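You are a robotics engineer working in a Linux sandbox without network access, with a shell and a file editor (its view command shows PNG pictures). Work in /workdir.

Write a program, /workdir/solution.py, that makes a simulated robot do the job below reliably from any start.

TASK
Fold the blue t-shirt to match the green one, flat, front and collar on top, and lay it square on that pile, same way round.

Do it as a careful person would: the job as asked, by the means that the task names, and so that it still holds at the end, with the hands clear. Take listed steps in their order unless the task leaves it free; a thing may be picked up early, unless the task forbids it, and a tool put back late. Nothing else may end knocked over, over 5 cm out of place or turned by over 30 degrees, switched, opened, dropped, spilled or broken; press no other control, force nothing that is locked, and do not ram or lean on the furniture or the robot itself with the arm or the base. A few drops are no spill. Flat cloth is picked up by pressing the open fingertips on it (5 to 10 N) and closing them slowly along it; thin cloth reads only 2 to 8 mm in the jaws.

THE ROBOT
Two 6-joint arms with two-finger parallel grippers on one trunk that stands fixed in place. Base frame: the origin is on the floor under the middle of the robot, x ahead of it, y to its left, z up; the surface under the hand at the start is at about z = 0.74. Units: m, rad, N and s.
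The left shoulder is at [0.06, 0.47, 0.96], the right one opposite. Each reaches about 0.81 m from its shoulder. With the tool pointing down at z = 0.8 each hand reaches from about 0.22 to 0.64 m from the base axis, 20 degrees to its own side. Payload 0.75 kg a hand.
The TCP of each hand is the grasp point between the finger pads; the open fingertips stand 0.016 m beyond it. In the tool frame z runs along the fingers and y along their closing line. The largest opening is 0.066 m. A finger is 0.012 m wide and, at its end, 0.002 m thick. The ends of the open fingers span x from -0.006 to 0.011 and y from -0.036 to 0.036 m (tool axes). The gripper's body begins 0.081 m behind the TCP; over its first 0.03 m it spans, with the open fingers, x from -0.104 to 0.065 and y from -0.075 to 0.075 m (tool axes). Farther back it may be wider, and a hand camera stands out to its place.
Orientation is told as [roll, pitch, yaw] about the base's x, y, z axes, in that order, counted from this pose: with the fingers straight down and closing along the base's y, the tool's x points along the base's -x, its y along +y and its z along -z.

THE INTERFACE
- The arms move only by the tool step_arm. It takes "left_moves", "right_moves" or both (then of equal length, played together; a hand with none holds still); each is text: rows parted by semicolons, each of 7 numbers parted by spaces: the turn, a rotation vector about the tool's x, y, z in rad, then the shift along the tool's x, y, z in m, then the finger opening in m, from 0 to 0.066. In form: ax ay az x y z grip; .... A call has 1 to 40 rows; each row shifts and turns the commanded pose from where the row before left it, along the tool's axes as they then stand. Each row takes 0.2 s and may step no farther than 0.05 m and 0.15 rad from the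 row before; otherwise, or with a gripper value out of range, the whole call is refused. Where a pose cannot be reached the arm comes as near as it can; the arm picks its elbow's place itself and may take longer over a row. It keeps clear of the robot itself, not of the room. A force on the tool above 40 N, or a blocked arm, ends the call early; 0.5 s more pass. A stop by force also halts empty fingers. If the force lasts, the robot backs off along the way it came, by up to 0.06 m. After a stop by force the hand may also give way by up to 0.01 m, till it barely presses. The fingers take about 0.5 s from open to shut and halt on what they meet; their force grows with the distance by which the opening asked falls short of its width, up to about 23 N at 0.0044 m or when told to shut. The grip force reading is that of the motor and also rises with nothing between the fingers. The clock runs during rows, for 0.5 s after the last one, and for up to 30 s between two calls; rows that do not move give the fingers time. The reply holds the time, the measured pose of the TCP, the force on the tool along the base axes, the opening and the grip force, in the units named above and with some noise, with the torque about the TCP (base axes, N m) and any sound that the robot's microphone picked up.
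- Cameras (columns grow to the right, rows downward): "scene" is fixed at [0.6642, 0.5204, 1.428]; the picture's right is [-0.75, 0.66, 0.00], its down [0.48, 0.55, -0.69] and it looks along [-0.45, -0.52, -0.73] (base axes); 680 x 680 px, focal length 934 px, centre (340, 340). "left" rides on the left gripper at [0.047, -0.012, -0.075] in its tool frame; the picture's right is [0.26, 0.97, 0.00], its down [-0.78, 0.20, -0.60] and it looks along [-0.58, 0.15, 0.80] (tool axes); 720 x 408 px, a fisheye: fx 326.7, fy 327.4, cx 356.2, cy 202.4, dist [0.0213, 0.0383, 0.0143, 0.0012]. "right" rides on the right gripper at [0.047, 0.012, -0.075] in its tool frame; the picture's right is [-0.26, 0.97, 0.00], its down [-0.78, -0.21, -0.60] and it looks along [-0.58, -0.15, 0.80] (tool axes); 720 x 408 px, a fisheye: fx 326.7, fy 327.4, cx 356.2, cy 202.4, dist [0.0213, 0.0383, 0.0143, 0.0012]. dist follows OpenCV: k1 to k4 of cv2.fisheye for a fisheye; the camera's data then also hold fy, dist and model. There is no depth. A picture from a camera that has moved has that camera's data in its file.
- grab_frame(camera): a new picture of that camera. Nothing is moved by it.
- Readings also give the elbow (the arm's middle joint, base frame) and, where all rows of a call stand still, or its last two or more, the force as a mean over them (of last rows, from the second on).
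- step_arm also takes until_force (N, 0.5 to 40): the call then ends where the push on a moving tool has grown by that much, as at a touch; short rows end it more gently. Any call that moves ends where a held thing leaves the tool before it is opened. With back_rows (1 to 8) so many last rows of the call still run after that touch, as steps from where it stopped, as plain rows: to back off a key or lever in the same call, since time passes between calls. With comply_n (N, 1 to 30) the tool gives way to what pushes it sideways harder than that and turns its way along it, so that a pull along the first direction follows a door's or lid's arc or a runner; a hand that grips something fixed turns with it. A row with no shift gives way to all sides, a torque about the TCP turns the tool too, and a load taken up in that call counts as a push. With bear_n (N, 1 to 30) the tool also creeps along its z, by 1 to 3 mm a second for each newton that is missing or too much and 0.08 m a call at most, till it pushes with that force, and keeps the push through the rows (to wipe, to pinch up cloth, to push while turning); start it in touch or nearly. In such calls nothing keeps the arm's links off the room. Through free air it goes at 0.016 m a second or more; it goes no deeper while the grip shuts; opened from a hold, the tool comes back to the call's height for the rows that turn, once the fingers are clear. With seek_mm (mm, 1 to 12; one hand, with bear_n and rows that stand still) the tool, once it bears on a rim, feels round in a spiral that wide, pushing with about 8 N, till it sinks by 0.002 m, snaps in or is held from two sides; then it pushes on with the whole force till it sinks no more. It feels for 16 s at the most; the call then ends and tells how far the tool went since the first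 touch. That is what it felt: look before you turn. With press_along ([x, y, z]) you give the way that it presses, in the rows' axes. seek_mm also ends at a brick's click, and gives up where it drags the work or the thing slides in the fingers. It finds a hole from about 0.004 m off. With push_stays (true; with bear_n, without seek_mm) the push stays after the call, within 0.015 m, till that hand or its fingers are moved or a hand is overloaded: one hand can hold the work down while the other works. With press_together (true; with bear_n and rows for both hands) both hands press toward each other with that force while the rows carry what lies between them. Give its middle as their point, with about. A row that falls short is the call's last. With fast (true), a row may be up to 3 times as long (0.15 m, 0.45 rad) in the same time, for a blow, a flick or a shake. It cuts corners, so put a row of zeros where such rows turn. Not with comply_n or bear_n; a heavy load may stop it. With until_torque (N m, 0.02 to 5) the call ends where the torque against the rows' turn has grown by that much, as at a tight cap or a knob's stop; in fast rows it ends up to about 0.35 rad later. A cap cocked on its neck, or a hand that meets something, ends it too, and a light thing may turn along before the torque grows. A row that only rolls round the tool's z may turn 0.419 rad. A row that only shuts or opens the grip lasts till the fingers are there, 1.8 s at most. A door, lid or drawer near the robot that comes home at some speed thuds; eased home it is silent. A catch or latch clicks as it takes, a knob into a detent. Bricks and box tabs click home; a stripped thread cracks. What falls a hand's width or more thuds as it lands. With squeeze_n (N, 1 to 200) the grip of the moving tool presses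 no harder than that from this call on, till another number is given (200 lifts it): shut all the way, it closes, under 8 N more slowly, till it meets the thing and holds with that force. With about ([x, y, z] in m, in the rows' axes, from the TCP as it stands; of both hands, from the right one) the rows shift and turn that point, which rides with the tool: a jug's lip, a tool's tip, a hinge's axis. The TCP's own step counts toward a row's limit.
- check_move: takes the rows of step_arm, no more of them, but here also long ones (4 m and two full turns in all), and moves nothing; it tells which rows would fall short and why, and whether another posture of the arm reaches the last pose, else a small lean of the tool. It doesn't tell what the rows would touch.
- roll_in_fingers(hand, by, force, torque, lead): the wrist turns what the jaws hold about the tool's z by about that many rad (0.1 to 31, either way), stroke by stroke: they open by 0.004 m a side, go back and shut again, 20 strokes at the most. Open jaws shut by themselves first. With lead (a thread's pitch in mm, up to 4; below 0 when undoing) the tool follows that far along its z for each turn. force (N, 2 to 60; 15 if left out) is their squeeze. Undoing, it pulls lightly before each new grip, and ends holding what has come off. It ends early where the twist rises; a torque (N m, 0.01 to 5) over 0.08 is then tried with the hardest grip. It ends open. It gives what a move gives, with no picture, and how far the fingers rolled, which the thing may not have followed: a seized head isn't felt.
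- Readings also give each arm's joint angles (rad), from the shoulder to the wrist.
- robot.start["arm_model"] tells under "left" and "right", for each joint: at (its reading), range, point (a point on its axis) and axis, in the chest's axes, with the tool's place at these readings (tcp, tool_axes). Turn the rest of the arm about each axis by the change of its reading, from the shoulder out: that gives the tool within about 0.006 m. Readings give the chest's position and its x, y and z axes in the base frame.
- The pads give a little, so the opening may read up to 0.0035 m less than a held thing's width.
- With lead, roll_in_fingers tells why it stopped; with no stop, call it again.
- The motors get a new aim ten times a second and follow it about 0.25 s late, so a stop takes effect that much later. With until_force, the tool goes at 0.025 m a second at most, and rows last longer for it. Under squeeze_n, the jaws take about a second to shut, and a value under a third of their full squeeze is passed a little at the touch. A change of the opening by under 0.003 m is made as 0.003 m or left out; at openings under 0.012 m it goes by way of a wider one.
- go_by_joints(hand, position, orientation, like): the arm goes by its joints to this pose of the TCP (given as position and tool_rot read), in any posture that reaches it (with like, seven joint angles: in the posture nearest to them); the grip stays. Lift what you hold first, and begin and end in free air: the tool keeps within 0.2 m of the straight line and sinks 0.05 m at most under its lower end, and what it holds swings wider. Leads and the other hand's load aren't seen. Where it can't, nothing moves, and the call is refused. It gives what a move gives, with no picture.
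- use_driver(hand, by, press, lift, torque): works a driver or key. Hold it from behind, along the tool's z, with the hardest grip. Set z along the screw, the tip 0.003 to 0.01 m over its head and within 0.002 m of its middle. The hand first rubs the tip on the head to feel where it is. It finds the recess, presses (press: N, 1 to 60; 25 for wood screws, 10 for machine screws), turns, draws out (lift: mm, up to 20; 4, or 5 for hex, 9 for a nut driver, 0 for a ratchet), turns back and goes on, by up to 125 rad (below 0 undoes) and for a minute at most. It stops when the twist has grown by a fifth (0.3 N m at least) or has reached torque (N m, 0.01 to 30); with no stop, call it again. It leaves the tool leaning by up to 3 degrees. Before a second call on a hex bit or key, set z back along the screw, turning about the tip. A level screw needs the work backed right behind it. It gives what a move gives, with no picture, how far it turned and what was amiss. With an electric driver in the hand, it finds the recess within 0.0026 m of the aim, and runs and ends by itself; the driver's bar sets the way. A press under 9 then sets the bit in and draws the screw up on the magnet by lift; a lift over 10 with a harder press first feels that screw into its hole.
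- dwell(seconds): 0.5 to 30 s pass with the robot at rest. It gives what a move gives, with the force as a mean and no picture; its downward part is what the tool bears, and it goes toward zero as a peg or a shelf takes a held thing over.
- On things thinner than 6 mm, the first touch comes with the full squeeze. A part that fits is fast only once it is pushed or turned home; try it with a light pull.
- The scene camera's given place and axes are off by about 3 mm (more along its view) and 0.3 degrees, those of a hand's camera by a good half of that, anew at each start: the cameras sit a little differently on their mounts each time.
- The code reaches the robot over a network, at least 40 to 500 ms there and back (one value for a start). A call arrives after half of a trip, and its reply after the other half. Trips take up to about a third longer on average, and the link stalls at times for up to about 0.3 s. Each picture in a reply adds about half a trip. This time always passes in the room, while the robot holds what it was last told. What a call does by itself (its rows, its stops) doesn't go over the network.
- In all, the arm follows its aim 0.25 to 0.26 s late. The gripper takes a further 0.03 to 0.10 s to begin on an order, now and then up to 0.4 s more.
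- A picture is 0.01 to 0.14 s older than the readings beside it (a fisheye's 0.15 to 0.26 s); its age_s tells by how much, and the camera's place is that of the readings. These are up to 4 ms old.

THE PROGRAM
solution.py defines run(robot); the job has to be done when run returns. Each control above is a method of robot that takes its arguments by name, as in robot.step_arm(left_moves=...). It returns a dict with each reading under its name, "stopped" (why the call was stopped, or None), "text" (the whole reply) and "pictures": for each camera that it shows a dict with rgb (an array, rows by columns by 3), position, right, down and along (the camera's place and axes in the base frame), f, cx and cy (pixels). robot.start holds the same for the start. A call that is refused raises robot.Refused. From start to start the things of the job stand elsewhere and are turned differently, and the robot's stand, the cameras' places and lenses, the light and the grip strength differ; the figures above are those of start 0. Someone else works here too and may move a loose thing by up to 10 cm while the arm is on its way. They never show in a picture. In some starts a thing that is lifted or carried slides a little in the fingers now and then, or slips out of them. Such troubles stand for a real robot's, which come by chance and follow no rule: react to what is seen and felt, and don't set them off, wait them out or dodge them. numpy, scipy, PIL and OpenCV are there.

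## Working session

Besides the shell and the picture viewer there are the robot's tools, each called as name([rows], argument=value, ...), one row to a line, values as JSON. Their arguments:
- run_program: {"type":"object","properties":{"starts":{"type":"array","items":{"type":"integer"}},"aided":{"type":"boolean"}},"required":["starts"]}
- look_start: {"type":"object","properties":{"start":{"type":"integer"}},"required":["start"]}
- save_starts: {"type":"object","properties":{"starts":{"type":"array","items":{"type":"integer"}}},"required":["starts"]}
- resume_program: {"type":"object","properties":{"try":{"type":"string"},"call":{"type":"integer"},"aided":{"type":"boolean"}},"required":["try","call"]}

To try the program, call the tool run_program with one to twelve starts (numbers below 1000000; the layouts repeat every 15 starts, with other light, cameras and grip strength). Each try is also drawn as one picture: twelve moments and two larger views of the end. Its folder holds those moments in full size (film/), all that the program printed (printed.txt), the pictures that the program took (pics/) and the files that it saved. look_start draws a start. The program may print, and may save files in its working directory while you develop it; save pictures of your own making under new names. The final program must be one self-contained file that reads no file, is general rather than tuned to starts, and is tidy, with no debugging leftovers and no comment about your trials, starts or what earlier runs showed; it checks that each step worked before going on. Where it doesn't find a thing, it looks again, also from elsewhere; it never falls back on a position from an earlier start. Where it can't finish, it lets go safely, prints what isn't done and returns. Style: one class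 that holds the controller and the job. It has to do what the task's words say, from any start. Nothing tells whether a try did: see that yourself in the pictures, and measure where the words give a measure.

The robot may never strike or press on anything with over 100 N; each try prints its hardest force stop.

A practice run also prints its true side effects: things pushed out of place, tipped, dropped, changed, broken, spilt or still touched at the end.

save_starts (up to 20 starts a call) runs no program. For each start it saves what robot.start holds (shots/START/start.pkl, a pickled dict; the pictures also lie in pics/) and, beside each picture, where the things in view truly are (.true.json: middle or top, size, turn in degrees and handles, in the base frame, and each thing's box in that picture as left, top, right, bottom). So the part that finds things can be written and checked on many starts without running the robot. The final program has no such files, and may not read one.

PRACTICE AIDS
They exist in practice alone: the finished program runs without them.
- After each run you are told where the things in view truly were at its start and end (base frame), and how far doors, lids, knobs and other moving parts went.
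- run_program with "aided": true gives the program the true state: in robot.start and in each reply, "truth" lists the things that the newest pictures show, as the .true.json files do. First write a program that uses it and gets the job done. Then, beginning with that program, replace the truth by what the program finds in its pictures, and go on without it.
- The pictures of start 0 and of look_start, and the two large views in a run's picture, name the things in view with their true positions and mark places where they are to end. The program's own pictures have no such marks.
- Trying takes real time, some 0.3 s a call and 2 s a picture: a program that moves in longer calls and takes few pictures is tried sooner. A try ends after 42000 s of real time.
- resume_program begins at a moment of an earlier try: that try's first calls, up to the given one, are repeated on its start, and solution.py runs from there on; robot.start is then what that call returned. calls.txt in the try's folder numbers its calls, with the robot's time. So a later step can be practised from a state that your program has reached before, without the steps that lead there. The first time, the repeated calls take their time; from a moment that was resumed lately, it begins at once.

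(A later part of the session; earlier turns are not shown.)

```bash
cd /workdir; cat dev/main.py | sed -n 720,1015p
```

```text
        """
        first = -1 if shirt[1] > 0 else 1
        for side, y, angle, crease in ((first, 0.005, 6, FIRST_CREASE), (-first, 0.025, 0, SECOND_CREASE)):
            crease = width / 2 + np.array(crease)
            if side != first:
                missing = width / 2 + np.array(CREASE_WANTED) - shirt[CREASE[first]][1:]
                crease += np.clip(missing, -0.012, (0.012, 0.0)) / 2
            for attempt in range(5):
                grasps = self.side_grasps(side, shirt)
                if grasps is None:
                    shirt = self.find_blue(TABLE + 0.005, self.bring_in_reach(side, shirt))
                elif self.pinch(shirt, {hand: grasp for hand, (grasp, _) in grasps.items()}, TABLE + 0.003, 0.011,
                                seen_again=attempt > 1):
                    goal = np.array([SIDES_AT_X, side * max(y, side * shirt[1] + 0.022), side * rad(angle)])
                    shirt = self.fold_side(side, shirt, grasps, goal, *crease)
                else:
                    shirt = self.find_blue(TABLE + 0.005, shirt)
                if not np.isnan(shirt[CREASE[side]]).any():
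                    break
            else:
                raise RuntimeError("a side of the shirt could not be folded in")
        return shirt

    # Folding the hem up and turning the packet

    def pinch_end(self, shape, how):
        """Pinch a folded shape at the end away from the collar. Gives the shape and the places held in its box."""
        for attempt in range(3):
            angle, grasps = box(shape)[0][2], {}
            ahead = int(np.sign(np.cos(angle)))
            for (hand, s), corner in zip(SIDE.items(), fold_end(shape)[::ahead]):
                out = -heading(angle - s * rad(how.splay))
                xy = corner + turned((how.bite, -s * ahead * how.inset), angle) + (how.bite / 2 + 0.007) * out
                p = facing(hand, xy, TABLE, bearing(ahead * heading(angle)), how.tilt, 0.0, how.splay, how.bite + 0.014)
                grasps[hand] = p, corner, out
            if self.pinch(shape, grasps, TABLE + how.rim, 0.003, how.over, 0.04, how.thickness, attempt > 0):
                return shape, {hand: local(box(shape)[0], p[:2]) for hand, (p, _, _) in grasps.items()}
            shape = self.find_blue(TABLE + how.rim - 0.002, shape)
        raise RuntimeError("the end of the folded shirt could not be pinched")

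    def fold_hem(self, strip, length):
        """Lift the hem, which draws the collar nearer, and lay it down so that the packet gets this length."""
        end = 2 * (LENGTH - np.clip(length, 0.221, 0.25)) - 0.222
        way = [(0.0, 0.04, 0), (-0.015, 0.10, 0), (-0.045, 0.175, 0), (end - 0.252, 0.168, 0), (end - 0.18, 0.168, 0.3),
               (end - 0.099, 0.129, 0.6), (end - 0.036, 0.076, 0.9), (end, 0.04, 1)]
        for _ in range(3):
            strip, _ = self.pinch_end(strip, HEM_PINCH)
            angle = box(strip)[0][2]
            keys = [({hand: facing(hand, self.aim[hand][:2] + turned((u, 0.003 * s), angle), TABLE + z, angle,
                                   HEM_PINCH.tilt, splay=HEM_PINCH.splay * (1 - part))
                      for hand, s in SIDE.items()}, 0.025 if u < 0 else 0.035) for u, z, part in way]
            if self.move(*keys[:3], rest=1) and self.move(*keys[3:]):
                self.set_grip(SIDE, 0.03)
                self.move(({hand: pose(self.aim[hand][:2] + turned((0.02, 0.02 * s), angle), self.aim[hand][2] + 0.04)
                            for hand, s in SIDE.items()}, 0.02))
            else:
                self.put_down(keys[:2])
                self.let_go()
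            cuts = [(FOLDED[0], strip[CREASE[side]][1:].mean(), strip[CREASE[side]][2]) for side in (1, -1)]
            packet = np.r_[strip[:2] - 0.12 * heading(angle), strip[2], np.ravel(cuts)]
            strip = self.find_blue(TABLE + 0.01, packet, strip)
            if box(strip)[1][0] < 0.6 * LENGTH:
                return strip
        raise RuntimeError("the hem could not be folded up")

    def turn_packet(self, packet, goal):
        """Turn the packet clockwise on the table, in strokes, until it lies at a goal frame."""
        for _ in range(5):
            frame = box(packet)[0]
            shift, turn = goal[:2] - frame[:2], wrap(goal[2] - frame[2] + rad(120)) - rad(120)
            if abs(turn) < rad(13) and np.abs(shift).max() < 0.022:
                return packet
            strokes = np.ceil(abs(turn) / rad(110))
            shift, turn = shift / strokes, turn / strokes
            if strokes > 1:
                shift[0] = max(shift[0], 0.41 - frame[0])
            line = rad(85) - 1.08 * turn / 2
            poses = {hand: pose(frame[:2] + 0.066 * s * heading(line), TABLE, line - np.pi / 2, leaning(-21 * s, line))
                     for hand, s in SIDE.items()}
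            self.slide(poses, frame[:2], shift, 1.08 * turn, 0.002)
            packet = self.find_blue(TABLE + 0.01, carried(packet, frame, frame + np.r_[shift, turn]), packet, give=0.0)
        raise RuntimeError("the folded shirt could not be turned round")

    # Moving the pile

    @staticmethod
    def overreach(frames, size):
        """By how much a pile lies beyond where both hands can lay a shirt on it."""
        far = np.linalg.norm(place(frames, (size[0] / 2 + 0.025, 0.065)) - SHOULDER["left"][:2], axis=-1)
        return np.maximum(far - 0.725, (0.365 - frames[..., 0]) / 3)

    @staticmethod
    def pushed(frames, pushes, part=1.0):
        """Where the pile lies after a part of a push, which is [face, length, turn, slant] along an arc."""
        face, length, turn, slant = np.moveaxis(pushes, -1, 0)
        course = frames[..., 2] + face + slant + part * turn / 2
        shift = (part * length * np.sinc(part * turn / (2 * np.pi)))[..., None] * heading(course)
        return frames + np.concatenate([shift, (part * turn + 0 * course)[..., None]], -1)

    @staticmethod
    def pusher(frames, size, pushes, gap, tilt):
        """The right hand's pose for a push: so far off the face's middle that the pile turns as wanted."""
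        face, length, turn, slant = np.moveaxis(pushes, -1, 0)
        depth = np.abs(heading(face)) @ size / 2
        yaw = wrap(frames[..., 2] + face)[..., None]
        offset = -(0.0064 * turn / length + depth * np.sin(slant)) / np.cos(slant)
        xy = frames[..., :2] + turned(np.stack([-depth - gap, offset], -1), yaw[..., 0])
        return np.concatenate([xy, TABLE + 0.008 + 0 * yaw, yaw, leaning(tilt, yaw[..., 0]), OPEN + 0 * yaw], -1)

    def effort(self, frames, size, pushes):
        """A cost for pushes that grows with their length and bend, and steeply where the hand cannot follow."""
        cost = 0.02 + pushes[..., 1:] ** [1, 2, 2] @ [0.05, 0.01, 0.1]
        for at, gap in ((frames, 0.04), (self.pushed(frames, pushes), 0.0)):
            poses = [self.pusher(at, size, pushes, gap, tilt) for tilt in (0, 35)]
            cramped = 0.275 + 0.06 * np.maximum(np.cos(poses[0][..., 3]), 0) - poses[0][..., 0]
            cost = cost + 3 * np.maximum(np.maximum(np.minimum(*(strain("right", p) for p in poses)), cramped), 0)
        return cost

    def plan_push(self, frame, size, cost):
        """The first of the one or two pushes that leave the pile where it costs least, and that frame."""
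        face, length, bend, slant = qmc.Halton(4, scramble=False).random(12000).T[[2, 0, 1, 3]]
        face, length = np.floor(3 * face - 1) * np.pi / 2, 0.015 + 0.3 * length
        turn = (2 * bend - 1) * np.minimum(length * np.where(face == 0, 4.0, 6.5), 0.9)
        pushes = np.stack([face, length, turn, rad(13 * slant - 5)], -1)
        ends, efforts, few = self.pushed(frame, pushes), self.effort(frame, size, pushes), pushes[:400]
        later = self.pushed(ends[:400, None], few)
        costs = np.r_[efforts + cost(ends),
                      (efforts[:400, None] + self.effort(ends[:400, None], size, few) + cost(later)).ravel()]
        best = costs.argmin()
        return np.vstack([pushes, few.repeat(400, 0)])[best], np.vstack([ends, *later])[best]

    def plan_fetch(self, frame, size, limit):
        """The push toward where both hands reach the pile, short of a limit in y, and its left edge there."""
        def edge(frames):
            return np.maximum(*(place(frames, size / 2 * [u, 1])[..., 1] for u in (-1, 1)))

        def cost(ends):
            return (5 * np.maximum(self.overreach(ends, size) + 0.011, 0) + 5 * np.maximum(edge(ends) - limit, 0)
                    + 0.5 * np.maximum(ends[..., 0] - 0.44, 0) + 0.3 * edge(ends) + 0.15 * (ends[..., 2] - rad(9)) ** 2)

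        push, end = self.plan_push(frame, size, cost)
        return push, edge(end)

    def push_pile(self, frame, size, push):
        """Push the pile with the right hand's open fingers. Gives the frame to expect."""
        def key(part, gap, rise, step):
            tilts = np.arange(-4, 41, 2)
            options = np.array([self.pusher(self.pushed(frame, push, part), size, push, gap, tilt) for tilt in tilts])
            options[:, 2] += rise
            costs = np.maximum(strain("right", options), 0) + 0.0005 * np.abs(tilts - (20 if push[0] else 0))
            return {"right": options[costs.argmin()]}, step

        if self.move(self.lifted(0.92), ({"left": self.parked("left")}, FREE),
                     key(0, 0.04, 0.15, FREE), key(0, 0.04, 0.04, 0.04), key(0, 0.04, -0.003, 0.02)):
            self.move(*[key(part, 0.005, 0.0, 0.02) for part in np.linspace(0, 1, int(push[1] / 0.018) + 2)])
        self.move(key(1, 0.03, 0.004, 0.02), key(1, 0.04, 0.15, 0.04))
        return self.pushed(frame, push)

    def fetch_pile(self, pile, limit):
        """Push the pile until both hands reach it. Gives its shape."""
        for _ in range(4):
            frame, size = box(pile)
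            if self.overreach(frame, size) < 0:
                break
            expected = self.push_pile(frame, size, self.plan_fetch(frame, size, limit)[0])
            pile = self.find_pile(carried(pile, frame, expected))
        return pile

    def return_pile(self, pile, home, top, colour):
        """Push the pile back to where it lay, following it by the shirt on top."""
        def distance(ends):
            return np.linalg.norm((ends - home) * [1, 1, 0.07], axis=-1)

        frame, size = box(pile)
        for _ in range(4):
            if distance(frame) < 0.028:
                break
            before, expected = box(top)[0], self.push_pile(frame, size, self.plan_push(frame, size, distance)[0])
            top = self.find_pile(carried(top, frame, expected), colour, give=0.0)
            frame = carried(frame, before, box(top)[0])
        if distance(frame) > 0.042:
            raise RuntimeError("the pile is not back in its place")

    # Laying the packet on the pile

    @staticmethod
    def holding(frame, spots, u, z, pitch, hanging=0.0, wider=0.0):
        """The poses of both hands at the packet's fold, at these spots of a frame, moved along it by u.

        While the packet hangs, the hands tilt further toward each other, which keeps its sides from flaring.
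        """
        return {hand: facing(hand, place(frame, spots[hand] + (u, s * wider)), z, wrap(frame[2]),
                             FOLD_PINCH.tilt + hanging * HANG_TILT, pitch, hanging * HANG_SPLAY)
                for hand, s in SIDE.items()}

    def lift_packet(self, packet, height):
        """Lift the packet by its fold till it hangs. Gives its shape and the spots held, once it is turned over."""
        for _ in range(3):
            packet, held = self.pinch_end(packet, FOLD_PINCH)
            angle, middle = box(packet)[0][2], sum(held.values()) / 2
            left, right = self.aim["left"][:2], self.aim["right"][:2]
            across = (np.linalg.norm(left - right) / 2 + 0.003) * unit(held["left"] - held["right"])
            spots = {hand: (middle + s * across) * [1, -1] for hand, s in SIDE.items()}
            over = np.r_[(left + right) / 2 + turned(middle, angle), angle + np.pi]
            way = (0.0, 0.79, 0.2, 0.0), (-0.01, 0.87, 0.5, 0.3), (-0.027, 0.94, 0.8, 0.7), (-0.04, height, 1.0, 1.0)
            keys = [(self.holding(over, spots, u, z, HANG_PITCH * part, hanging), 0.03) for u, z, part, hanging in way]
            if self.move(*keys) and all(map(self.holds, SIDE)):
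                return packet, spots
            self.put_down([(self.holding(over, spots, 0.0, TABLE + 0.025, 0.0), 0.02)] + keys)
            self.let_go()
            packet = self.find_blue(TABLE + 0.01, packet)
        raise RuntimeError("the folded shirt keeps slipping out of the fingers")

    def laying(self, aim, spots, hang, far):
        """The keys that take the packet from where it hangs, beyond a frame on the pile, to lying in that frame."""
        keys = [(self.holding(aim, spots, far, PILE_TOP + hang + 0.03, HANG_PITCH, 1.0), 0.025)]
        for part, hanging in ((0.04, 1), (0.2, 1), (0.4, 0.9), (0.6, 0.65), (0.78, 0.35), (0.92, 0.1), (1.0, 0)):
            height = (1 - part + np.sqrt(1 - part ** 2) * (1 - 0.3 * part ** 2)) / 2
            z = PILE_TOP + 0.022 + hang * height - 0.035 * (1 - part)
            keys.append((self.holding(aim, spots, far * (1 - part), z, HANG_PITCH - 13 * part, hanging), 0.022))
        return keys

    def lay_on_pile(self, packet, pile):
        """Lay the packet on the pile, front up, and lift and lay it anew while it comes askew. Gives its shape."""
        frame, size = box(pile)
        aim = np.r_[place(frame, LAY_OFFSET[:2]), frame[2] + LAY_OFFSET[2]]
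        length = box(packet)[1][0]
        hang, far = length - 0.012, (size[0] + length) / 2 + 0.016
        packet, spots = self.lift_packet(packet, PILE_TOP + hang + 0.03)
        for attempt in range(3):
            keys = self.laying(aim, spots, hang, far)
            if not (self.move(keys[0], rest=2) and self.move(*keys[1:4])):
                self.move(({hand: pose(z=PILE_TOP + 0.06) for hand in SIDE}, 0.03))
                self.let_go()
                raise RuntimeError("the folded shirt slipped out of the fingers on its way")
            held = self.move(*keys[4:], rest=1)
            miss = self.sideways_miss(frame) if held and attempt < 2 else 0.0
            if abs(miss) < ASKEW or not self.move(*keys[-2::-1]):
                break
            pivot = np.r_[place(aim, (-0.15, 0.0)), aim[2]]
            aim = carried(aim, pivot, pivot - (0.0, 0.0, miss / 0.25))
        self.put_down(keys[::-1])
        self.set_grip(SIDE, 0.05)
        self.move((self.holding(aim, spots, -0.025, PILE_TOP + 0.05, HANG_PITCH - 13, wider=0.012), 0.015),
                  (self.holding(aim, spots, -0.025, 0.92, 0.0, wider=0.04), 0.04))
        return self.find_pile(carried(packet, box(packet)[0], frame), BLUE)

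    @staticmethod
    def lies_square(top, pile):
        """Whether a shape has the pile's size and turn and lies on its edges."""
        (frame, size), (upper, upper_size) = box(pile), box(top)
        larger = np.abs(upper_size - size)
        edges = np.abs(local(frame, upper[:2])) + larger / 2
        return max(*larger, *edges) < TOLERANCE and abs(wrap(upper[2] - frame[2])) < rad(10)

    # The job

    def stack(self, packet, pile):
        """Fetch the pile, lay the packet on it and, whatever comes of that, push the pile back."""
        home = box(pile)[0]
        self.to_do.append("put the pile back")
        pile = self.fetch_pile(pile, outline(packet)[:, 1].min() - 0.025)
        top, colour = pile, GREEN
        try:
            if self.overreach(*box(pile)) > 0.01:
                raise RuntimeError("the pile could not be pushed within reach of both hands")
            top, colour = self.lay_on_pile(packet, pile), BLUE
            if not self.lies_square(top, pile):
                raise RuntimeError("the shirt lies on the pile, but not true to its edges")
            self.to_do.pop(0)
        finally:
            self.return_pile(pile, home, top, colour)
            self.to_do.pop()

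    def do_job(self):
        shirt, pile = self.find_shirt_and_pile()
        frame, size = box(pile)
        strip = self.fold_sides(shirt, size[1])
        self.to_do.pop(0)
        packet = self.fold_hem(strip, size[0])
        self.to_do.pop(0)
        beside = max(0.09, self.plan_fetch(frame, size, 0.02)[1] + 0.14)
        packet = self.turn_packet(packet, np.array([0.375, beside, np.pi]))
        self.stack(packet, self.find_pile(pile))

    def run(self):
        try:
            self.do_job()
        except (RuntimeError, self.robot.Refused) as trouble:
            print(f"Not done: {', '.join(self.to_do)} ({trouble}).")
            self.let_go()
        self.move(self.lifted(0.95), ({hand: self.parked(hand) for hand in SIDE}, FREE))


def run(robot):
    ShirtFolder(robot).run()
```

```bash
cd /workdir; ls runs/022_start46 runs/022_start46/film; cat runs/022_start46/log.txt | cut -c1-230 | grep -n -E "FIT|truth|==|STAGE|turn" | head -100
```

```text
runs/022_start46:
calls.txt
film
film.png
log.pkl
log.txt
pics
printed.txt
solution.py

runs/022_start46/film:
00_0s.png
01_17s.png
02_38s.png
03_54s.png
04_71s.png
05_91s.png
06_124s.png
07_153s.png
08_186s.png
09_222s.png
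10_257s.png
11_276s.png
3:  truth cal [[0.332, -0.099, 0.742], [0.266, 0.227, 0.742], [0.588, 0.38, 0.743], [0.689, -0.114, 0.743]] neck [0.725, 0.151, 0.742] top 0.748 c [[0.689, -0.114, 0.743], [0.588, 0.38, 0.743], [0.266, 0.227, 0.742], [0.332, -0.099,
4:FIT cal green 2 1.0 fr=[0.252, -0.231] -21.5 cuts=[228.0, 79.0, 90.0, 232.0, 92.0, 93.0] box=[0.567, -0.359] -20.3 [0.22, 0.177] t=20.7 w=86 c=18
6:FIT cal blue 2 1.0 fr=[0.292, 0.061] 11.9 cuts=[nan, nan, nan, nan, nan, nan] t=25.2 w=102 c=21
7:  truth cal [[0.332, -0.099, 0.742], [0.266, 0.227, 0.742], [0.588, 0.38, 0.743], [0.689, -0.114, 0.743]] neck [0.725, 0.151, 0.742] top 0.748 c [[0.689, -0.114, 0.743], [0.588, 0.38, 0.743], [0.266, 0.227, 0.742], [0.332, -0.099,
12:  truth R [[0.332, -0.099, 0.742], [0.266, 0.227, 0.742], [0.588, 0.38, 0.743], [0.689, -0.114, 0.743]] neck [0.725, 0.151, 0.742] top 0.748 c [[0.689, -0.114, 0.743], [0.588, 0.38, 0.743], [0.266, 0.227, 0.742], [0.332, -0.099, 0
15:  truth R [[0.332, -0.099, 0.742], [0.266, 0.227, 0.742], [0.588, 0.38, 0.743], [0.689, -0.114, 0.743]] neck [0.725, 0.151, 0.742] top 0.748 c [[0.689, -0.114, 0.743], [0.588, 0.38, 0.743], [0.266, 0.227, 0.742], [0.332, -0.099, 0
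20:  truth R [[0.332, -0.099, 0.742], [0.266, 0.227, 0.742], [0.588, 0.38, 0.743], [0.689, -0.114, 0.743]] neck [0.725, 0.151, 0.742] top 0.748 c [[0.689, -0.114, 0.743], [0.588, 0.38, 0.743], [0.266, 0.227, 0.742], [0.332, -0.099, 0
23:  truth R [[0.332, -0.099, 0.742], [0.266, 0.227, 0.742], [0.588, 0.38, 0.743], [0.689, -0.114, 0.743]] neck [0.725, 0.151, 0.742] top 0.748 c [[0.689, -0.114, 0.743], [0.588, 0.38, 0.743], [0.266, 0.227, 0.742], [0.332, -0.099, 0
26:  truth R [[0.332, -0.099, 0.742], [0.266, 0.227, 0.742], [0.588, 0.38, 0.743], [0.689, -0.114, 0.743]] neck [0.725, 0.151, 0.742] top 0.748 c [[0.689, -0.114, 0.743], [0.588, 0.38, 0.743], [0.266, 0.227, 0.742], [0.332, -0.099, 0
27:FIT R blue 2 1.0 fr=[0.28, 0.022] -11.5 cuts=[nan, nan, nan, 5.0, 96.0, 79.0] t=48.3 w=999 c=34
28:  truth R [[0.291, -0.018, 0.749], [0.322, 0.187, 0.742], [0.679, 0.206, 0.742], [0.619, 0.012, 0.753]] neck [0.714, -0.06, 0.742] top 0.764 c [[0.679, 0.206, 0.742], [0.322, 0.187, 0.742], [0.273, -0.071, 0.751], [0.695, -0.136, 
34:  truth L [[0.291, -0.018, 0.749], [0.322, 0.187, 0.742], [0.679, 0.206, 0.742], [0.619, 0.012, 0.753]] neck [0.714, -0.06, 0.742] top 0.764 c [[0.679, 0.206, 0.742], [0.322, 0.187, 0.742], [0.273, -0.071, 0.751], [0.695, -0.136, 
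37:  truth L [[0.291, -0.018, 0.749], [0.322, 0.187, 0.742], [0.679, 0.206, 0.742], [0.619, 0.012, 0.753]] neck [0.714, -0.06, 0.742] top 0.764 c [[0.679, 0.206, 0.742], [0.322, 0.187, 0.742], [0.273, -0.071, 0.751], [0.695, -0.136, 
42:  truth L [[0.291, -0.018, 0.749], [0.322, 0.187, 0.742], [0.679, 0.206, 0.742], [0.619, 0.012, 0.753]] neck [0.714, -0.06, 0.742] top 0.764 c [[0.679, 0.206, 0.742], [0.322, 0.187, 0.742], [0.273, -0.071, 0.751], [0.695, -0.136, 
45:  truth L [[0.291, -0.018, 0.749], [0.322, 0.187, 0.742], [0.679, 0.206, 0.742], [0.619, 0.012, 0.753]] neck [0.714, -0.06, 0.742] top 0.764 c [[0.679, 0.206, 0.742], [0.322, 0.187, 0.742], [0.273, -0.071, 0.751], [0.695, -0.136, 
48:  truth L [[0.291, -0.018, 0.749], [0.322, 0.187, 0.742], [0.679, 0.206, 0.742], [0.619, 0.012, 0.753]] neck [0.714, -0.06, 0.742] top 0.764 c [[0.679, 0.206, 0.742], [0.322, 0.187, 0.742], [0.273, -0.071, 0.751], [0.695, -0.136, 
49:FIT L blue 2 1.0 fr=[0.266, 0.034] 1.0 cuts=[6.0, 81.0, 94.0, 11.0, 107.0, 82.0] box=[0.495, 0.035] 3.6 [0.442, 0.182] t=70.4 w=1538 c=47
50:  truth L [[0.291, -0.014, 0.749], [0.296, 0.064, 0.756], [0.621, -0.004, 0.753], [0.602, 0.089, 0.748]] neck [0.712, 0.045, 0.742] top 0.766 c [[0.712, -0.034, 0.749], [0.703, 0.133, 0.751], [0.28, 0.119, 0.752], [0.287, -0.07, 0
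56:  truth H [[0.291, -0.014, 0.749], [0.296, 0.064, 0.756], [0.621, -0.004, 0.753], [0.602, 0.089, 0.748]] neck [0.712, 0.045, 0.742] top 0.766 c [[0.712, -0.034, 0.749], [0.703, 0.133, 0.751], [0.28, 0.119, 0.752], [0.287, -0.07, 0
59:  truth H [[0.291, -0.014, 0.749], [0.296, 0.064, 0.756], [0.621, -0.004, 0.753], [0.602, 0.089, 0.748]] neck [0.712, 0.045, 0.742] top 0.766 c [[0.712, -0.034, 0.749], [0.703, 0.133, 0.751], [0.28, 0.119, 0.752], [0.287, -0.07, 0
62:  truth H [[0.291, -0.014, 0.749], [0.296, 0.064, 0.756], [0.621, -0.004, 0.753], [0.602, 0.089, 0.748]] neck [0.712, 0.045, 0.742] top 0.766 c [[0.712, -0.034, 0.749], [0.703, 0.133, 0.751], [0.28, 0.119, 0.752], [0.287, -0.07, 0
65:  truth H [[0.291, -0.014, 0.749], [0.296, 0.064, 0.756], [0.621, -0.004, 0.753], [0.602, 0.089, 0.748]] neck [0.712, 0.045, 0.742] top 0.766 c [[0.712, -0.034, 0.749], [0.703, 0.133, 0.751], [0.28, 0.119, 0.752], [0.287, -0.07, 0
68:  truth H [[0.291, -0.014, 0.749], [0.296, 0.064, 0.756], [0.621, -0.004, 0.753], [0.602, 0.089, 0.748]] neck [0.712, 0.045, 0.742] top 0.766 c [[0.712, -0.034, 0.749], [0.703, 0.133, 0.751], [0.28, 0.119, 0.752], [0.287, -0.07, 0
69:FIT H blue 2 0.89 fr=[0.134, 0.03] 1.1 cuts=[224.0, 103.0, 111.0, 237.0, 110.0, 106.0] box=[0.474, 0.036] 2.8 [0.219, 0.215] t=90.8 w=2199 c=60
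70:  truth H [[0.558, 0.006, 0.782], [0.567, 0.092, 0.746], [0.494, -0.011, 0.754], [0.471, 0.082, 0.746]] neck [0.581, 0.04, 0.742] top 0.791 c [[0.58, -0.04, 0.748], [0.571, 0.129, 0.748], [0.37, 0.126, 0.748], [0.385, -0.058, 0.76
73:FIT W blue 2 0.87 fr=[0.455, 0.401] -96.1 cuts=[224.0, 103.0, 111.0, 237.0, 110.0, 106.0] box=[0.419, 0.062] -94.4 [0.219, 0.215] t=107.6 w=2642 c=66
74:  truth W [[0.383, -0.007, 0.778], [0.472, -0.027, 0.746], [0.379, 0.054, 0.754], [0.476, 0.069, 0.746]] neck [0.421, -0.036, 0.742] top 0.779 c [[0.531, 0.166, 0.749], [0.347, 0.168, 0.759], [0.342, -0.027, 0.749], [0.511, -0.034
75:FIT W blue 2 0.92 fr=[0.092, 0.1] -5.9 cuts=[224.0, 103.0, 111.0, 237.0, 110.0, 106.0] box=[0.431, 0.065] -4.2 [0.219, 0.215] t=107.6 w=2642 c=66
76:  truth W [[0.383, -0.007, 0.778], [0.472, -0.027, 0.746], [0.379, 0.054, 0.754], [0.476, 0.069, 0.746]] neck [0.421, -0.036, 0.742] top 0.779 c [[0.531, 0.166, 0.749], [0.347, 0.168, 0.759], [0.342, -0.027, 0.749], [0.511, -0.034
77:FIT W blue 2 0.87 fr=[0.453, 0.409] -97.7 cuts=[224.0, 103.0, 111.0, 237.0, 110.0, 106.0] box=[0.407, 0.072] -95.9 [0.219, 0.215] t=123.9 w=3010 c=72
78:  truth W [[0.326, 0.135, 0.769], [0.316, 0.042, 0.746], [0.407, 0.134, 0.754], [0.414, 0.038, 0.746]] neck [0.312, 0.096, 0.742] top 0.779 c [[0.522, 0.162, 0.759], [0.326, 0.174, 0.749], [0.309, 0.004, 0.748], [0.508, -0.022, 0.
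80:FIT W blue 2 0.93 fr=[0.708, 0.039] -187.7 cuts=[224.0, 103.0, 111.0, 237.0, 110.0, 106.0] box=[0.371, 0.085] 174.0 [0.219, 0.215] t=139.3 w=3253 c=78
81:  truth W [[0.445, 0.186, 0.757], [0.348, 0.186, 0.746], [0.441, 0.1, 0.754], [0.344, 0.089, 0.746]] neck [0.4, 0.192, 0.742] top 0.779 c [[0.479, 0.18, 0.749], [0.31, 0.194, 0.758], [0.284, -0.005, 0.748], [0.468, -0.016, 0.76]]
83:FIT W green 2 1.0 fr=[0.251, -0.231] -21.4 cuts=[231.0, 80.0, 90.0, 231.0, 91.0, 93.0] box=[0.567, -0.358] -20.3 [0.219, 0.177] t=147.6 w=3274 c=83
87:FIT P green 2 1.0 fr=[0.264, -0.569] 21.1 cuts=[230.0, 79.0, 91.0, 231.0, 91.0, 93.0] box=[0.583, -0.449] 22.5 [0.22, 0.177] t=164.6 w=3324 c=91
91:FIT P green 2 1.0 fr=[0.155, -0.376] 33.9 cuts=[230.0, 78.0, 90.0, 232.0, 92.0, 94.0] box=[0.44, -0.189] 35.3 [0.219, 0.177] t=182.7 w=3378 c=99
97:  truth T [[0.445, 0.186, 0.757], [0.348, 0.186, 0.746], [0.441, 0.1, 0.754], [0.344, 0.089, 0.746]] neck [0.4, 0.192, 0.742] top 0.779 c [[0.479, 0.18, 0.749], [0.31, 0.194, 0.758], [0.284, -0.005, 0.748], [0.468, -0.016, 0.76]]
100:  truth T [[0.47, 0.185, 0.744], [0.362, 0.184, 0.747], [0.454, 0.098, 0.754], [0.36, 0.087, 0.746]] neck [0.42, 0.188, 0.742] top 0.789 c [[0.475, 0.197, 0.741], [0.323, 0.191, 0.76], [0.303, -0.01, 0.751], [0.468, -0.012, 0.748]
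103:  truth T [[0.442, 0.188, 0.997], [0.391, 0.167, 0.77], [0.375, 0.123, 0.741], [0.417, 0.098, 0.878]] neck [0.449, 0.188, 0.947] top 1.03 c [[0.459, 0.205, 0.894], [0.391, 0.168, 0.78], [0.36, 0.009, 0.82], [0.411, -0.015, 1.0]]
106:  truth T [[0.516, -0.028, 1.004], [0.524, -0.067, 0.776], [0.522, -0.08, 0.741], [0.565, -0.112, 0.886]] neck [0.525, -0.022, 0.955] top 1.039 c [[0.627, -0.195, 0.994], [0.526, -0.001, 0.902], [0.512, -0.015, 1.002], [0.555, -0.
109:  truth T [[0.437, -0.078, 0.924], [0.514, -0.069, 0.753], [0.513, -0.078, 0.741], [0.499, -0.135, 0.804]] neck [0.451, -0.062, 0.877] top 0.954 c [[0.591, -0.208, 0.799], [0.555, -0.025, 0.751], [0.433, -0.065, 0.922], [0.537, -0
112:  truth T [[0.322, -0.148, 0.8], [0.53, -0.087, 0.756], [0.534, -0.095, 0.741], [0.465, -0.172, 0.788]] neck [0.366, -0.121, 0.784] top 0.825 c [[0.579, -0.181, 0.787], [0.555, -0.067, 0.759], [0.319, -0.135, 0.801], [0.426, -0.33
116:  truth T [[0.516, -0.031, 0.976], [0.535, -0.108, 0.751], [0.541, -0.106, 0.741], [0.573, -0.131, 0.868]] neck [0.528, -0.032, 0.924] top 1.036 c [[0.632, -0.195, 0.973], [0.531, -0.018, 0.869], [0.512, -0.018, 0.974], [0.596, -0
119:  truth T [[0.507, -0.023, 0.981], [0.529, -0.099, 0.751], [0.534, -0.109, 0.741], [0.566, -0.116, 0.87]] neck [0.519, -0.022, 0.929] top 1.037 c [[0.629, -0.181, 0.975], [0.521, -0.008, 0.875], [0.502, -0.01, 0.98], [0.6, -0.214,
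122:  truth T [[0.429, -0.071, 0.923], [0.507, -0.072, 0.743], [0.517, -0.088, 0.741], [0.494, -0.12, 0.803]] neck [0.439, -0.059, 0.874] top 0.951 c [[0.613, -0.164, 0.77], [0.543, -0.032, 0.749], [0.424, -0.058, 0.921], [0.538, -0.2
125:  truth T [[0.316, -0.15, 0.798], [0.515, -0.075, 0.756], [0.527, -0.093, 0.741], [0.461, -0.161, 0.787]] neck [0.36, -0.12, 0.783] top 0.824 c [[0.587, -0.206, 0.803], [0.551, -0.061, 0.759], [0.313, -0.137, 0.799], [0.429, -0.32
129:  truth T [[0.502, -0.023, 0.977], [0.529, -0.102, 0.753], [0.534, -0.098, 0.742], [0.566, -0.117, 0.867]] neck [0.513, -0.023, 0.925] top 1.037 c [[0.627, -0.184, 0.984], [0.516, -0.009, 0.871], [0.497, -0.011, 0.976], [0.586, -0
132:  truth T [[0.495, -0.014, 0.982], [0.525, -0.107, 0.754], [0.527, -0.102, 0.742], [0.561, -0.102, 0.87]] neck [0.506, -0.014, 0.93] top 1.038 c [[0.623, -0.171, 0.986], [0.507, 0.0, 0.875], [0.49, -0.002, 0.981], [0.594, -0.197, 
135:  truth T [[0.42, -0.067, 0.923], [0.518, -0.101, 0.75], [0.516, -0.099, 0.741], [0.49, -0.109, 0.802]] neck [0.432, -0.054, 0.874] top 0.951 c [[0.624, -0.103, 0.743], [0.52, -0.013, 0.748], [0.415, -0.054, 0.921], [0.536, -0.239
138:  truth T [[0.311, -0.149, 0.798], [0.509, -0.083, 0.746], [0.521, -0.097, 0.741], [0.456, -0.153, 0.787]] neck [0.354, -0.119, 0.781] top 0.822 c [[0.586, -0.225, 0.785], [0.537, -0.054, 0.755], [0.307, -0.136, 0.798], [0.431, -0
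141:  truth T [[0.311, -0.15, 0.798], [0.509, -0.083, 0.746], [0.521, -0.097, 0.741], [0.456, -0.154, 0.787]] neck [0.354, -0.119, 0.781] top 0.822 c [[0.586, -0.225, 0.785], [0.537, -0.054, 0.755], [0.307, -0.136, 0.798], [0.431, -0.
142:FIT T blue 2 0.98 fr=[0.169, -0.35] -330.8 cuts=[160.0, 107.0, 111.0, 218.0, 108.0, 87.0] box=[0.444, -0.189] 32.2 [0.261, 0.207] t=241.3 w=4867 c=144
143:  truth T [[0.299, -0.158, 0.796], [0.508, -0.084, 0.746], [0.521, -0.097, 0.741], [0.456, -0.153, 0.787]] neck [0.356, -0.121, 0.778] top 0.82 c [[0.589, -0.212, 0.79], [0.537, -0.054, 0.754], [0.291, -0.188, 0.791], [0.421, -0.3
147:FIT P blue 2 0.99 fr=[0.163, -0.273] -371.6 cuts=[160.0, 107.0, 111.0, 218.0, 108.0, 87.0] box=[0.477, -0.33] -8.6 [0.261, 0.207] t=259.0 w=4956 c=152
148:  truth P [[0.386, -0.209, 0.796], [0.595, -0.288, 0.746], [0.599, -0.299, 0.741], [0.511, -0.308, 0.787]] neck [0.456, -0.223, 0.776] top 0.82 c [[0.637, -0.283, 0.755], [0.386, -0.209, 0.796], [0.37, -0.418, 0.805], [0.564, -0.4
152:FIT P blue 2 0.95 fr=[0.283, -0.23] -384.9 cuts=[160.0, 107.0, 111.0, 218.0, 108.0, 87.0] box=[0.575, -0.358] -21.9 [0.261, 0.207] t=271.3 w=5037 c=160
153:  truth P [[0.523, -0.224, 0.792], [0.698, -0.342, 0.747], [0.699, -0.351, 0.741], [0.612, -0.343, 0.787]] neck [0.578, -0.247, 0.776] top 0.82 c [[0.74, -0.346, 0.755], [0.497, -0.232, 0.787], [0.449, -0.416, 0.804], [0.644, -0.4
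158:  truth P [[0.523, -0.224, 0.792], [0.698, -0.342, 0.747], [0.699, -0.351, 0.741], [0.612, -0.343, 0.787]] neck [0.578, -0.247, 0.776] top 0.82 c [[0.74, -0.346, 0.755], [0.497, -0.232, 0.787], [0.449, -0.416, 0.804], [0.644, -0.4
159:  truth end [[0.523, -0.224, 0.792], [0.698, -0.342, 0.747], [0.699, -0.351, 0.741], [0.612, -0.343, 0.787]] neck [0.578, -0.247, 0.776] top 0.82 c [[0.74, -0.346, 0.755], [0.497, -0.232, 0.787], [0.449, -0.416, 0.804], [0.644, -0
```

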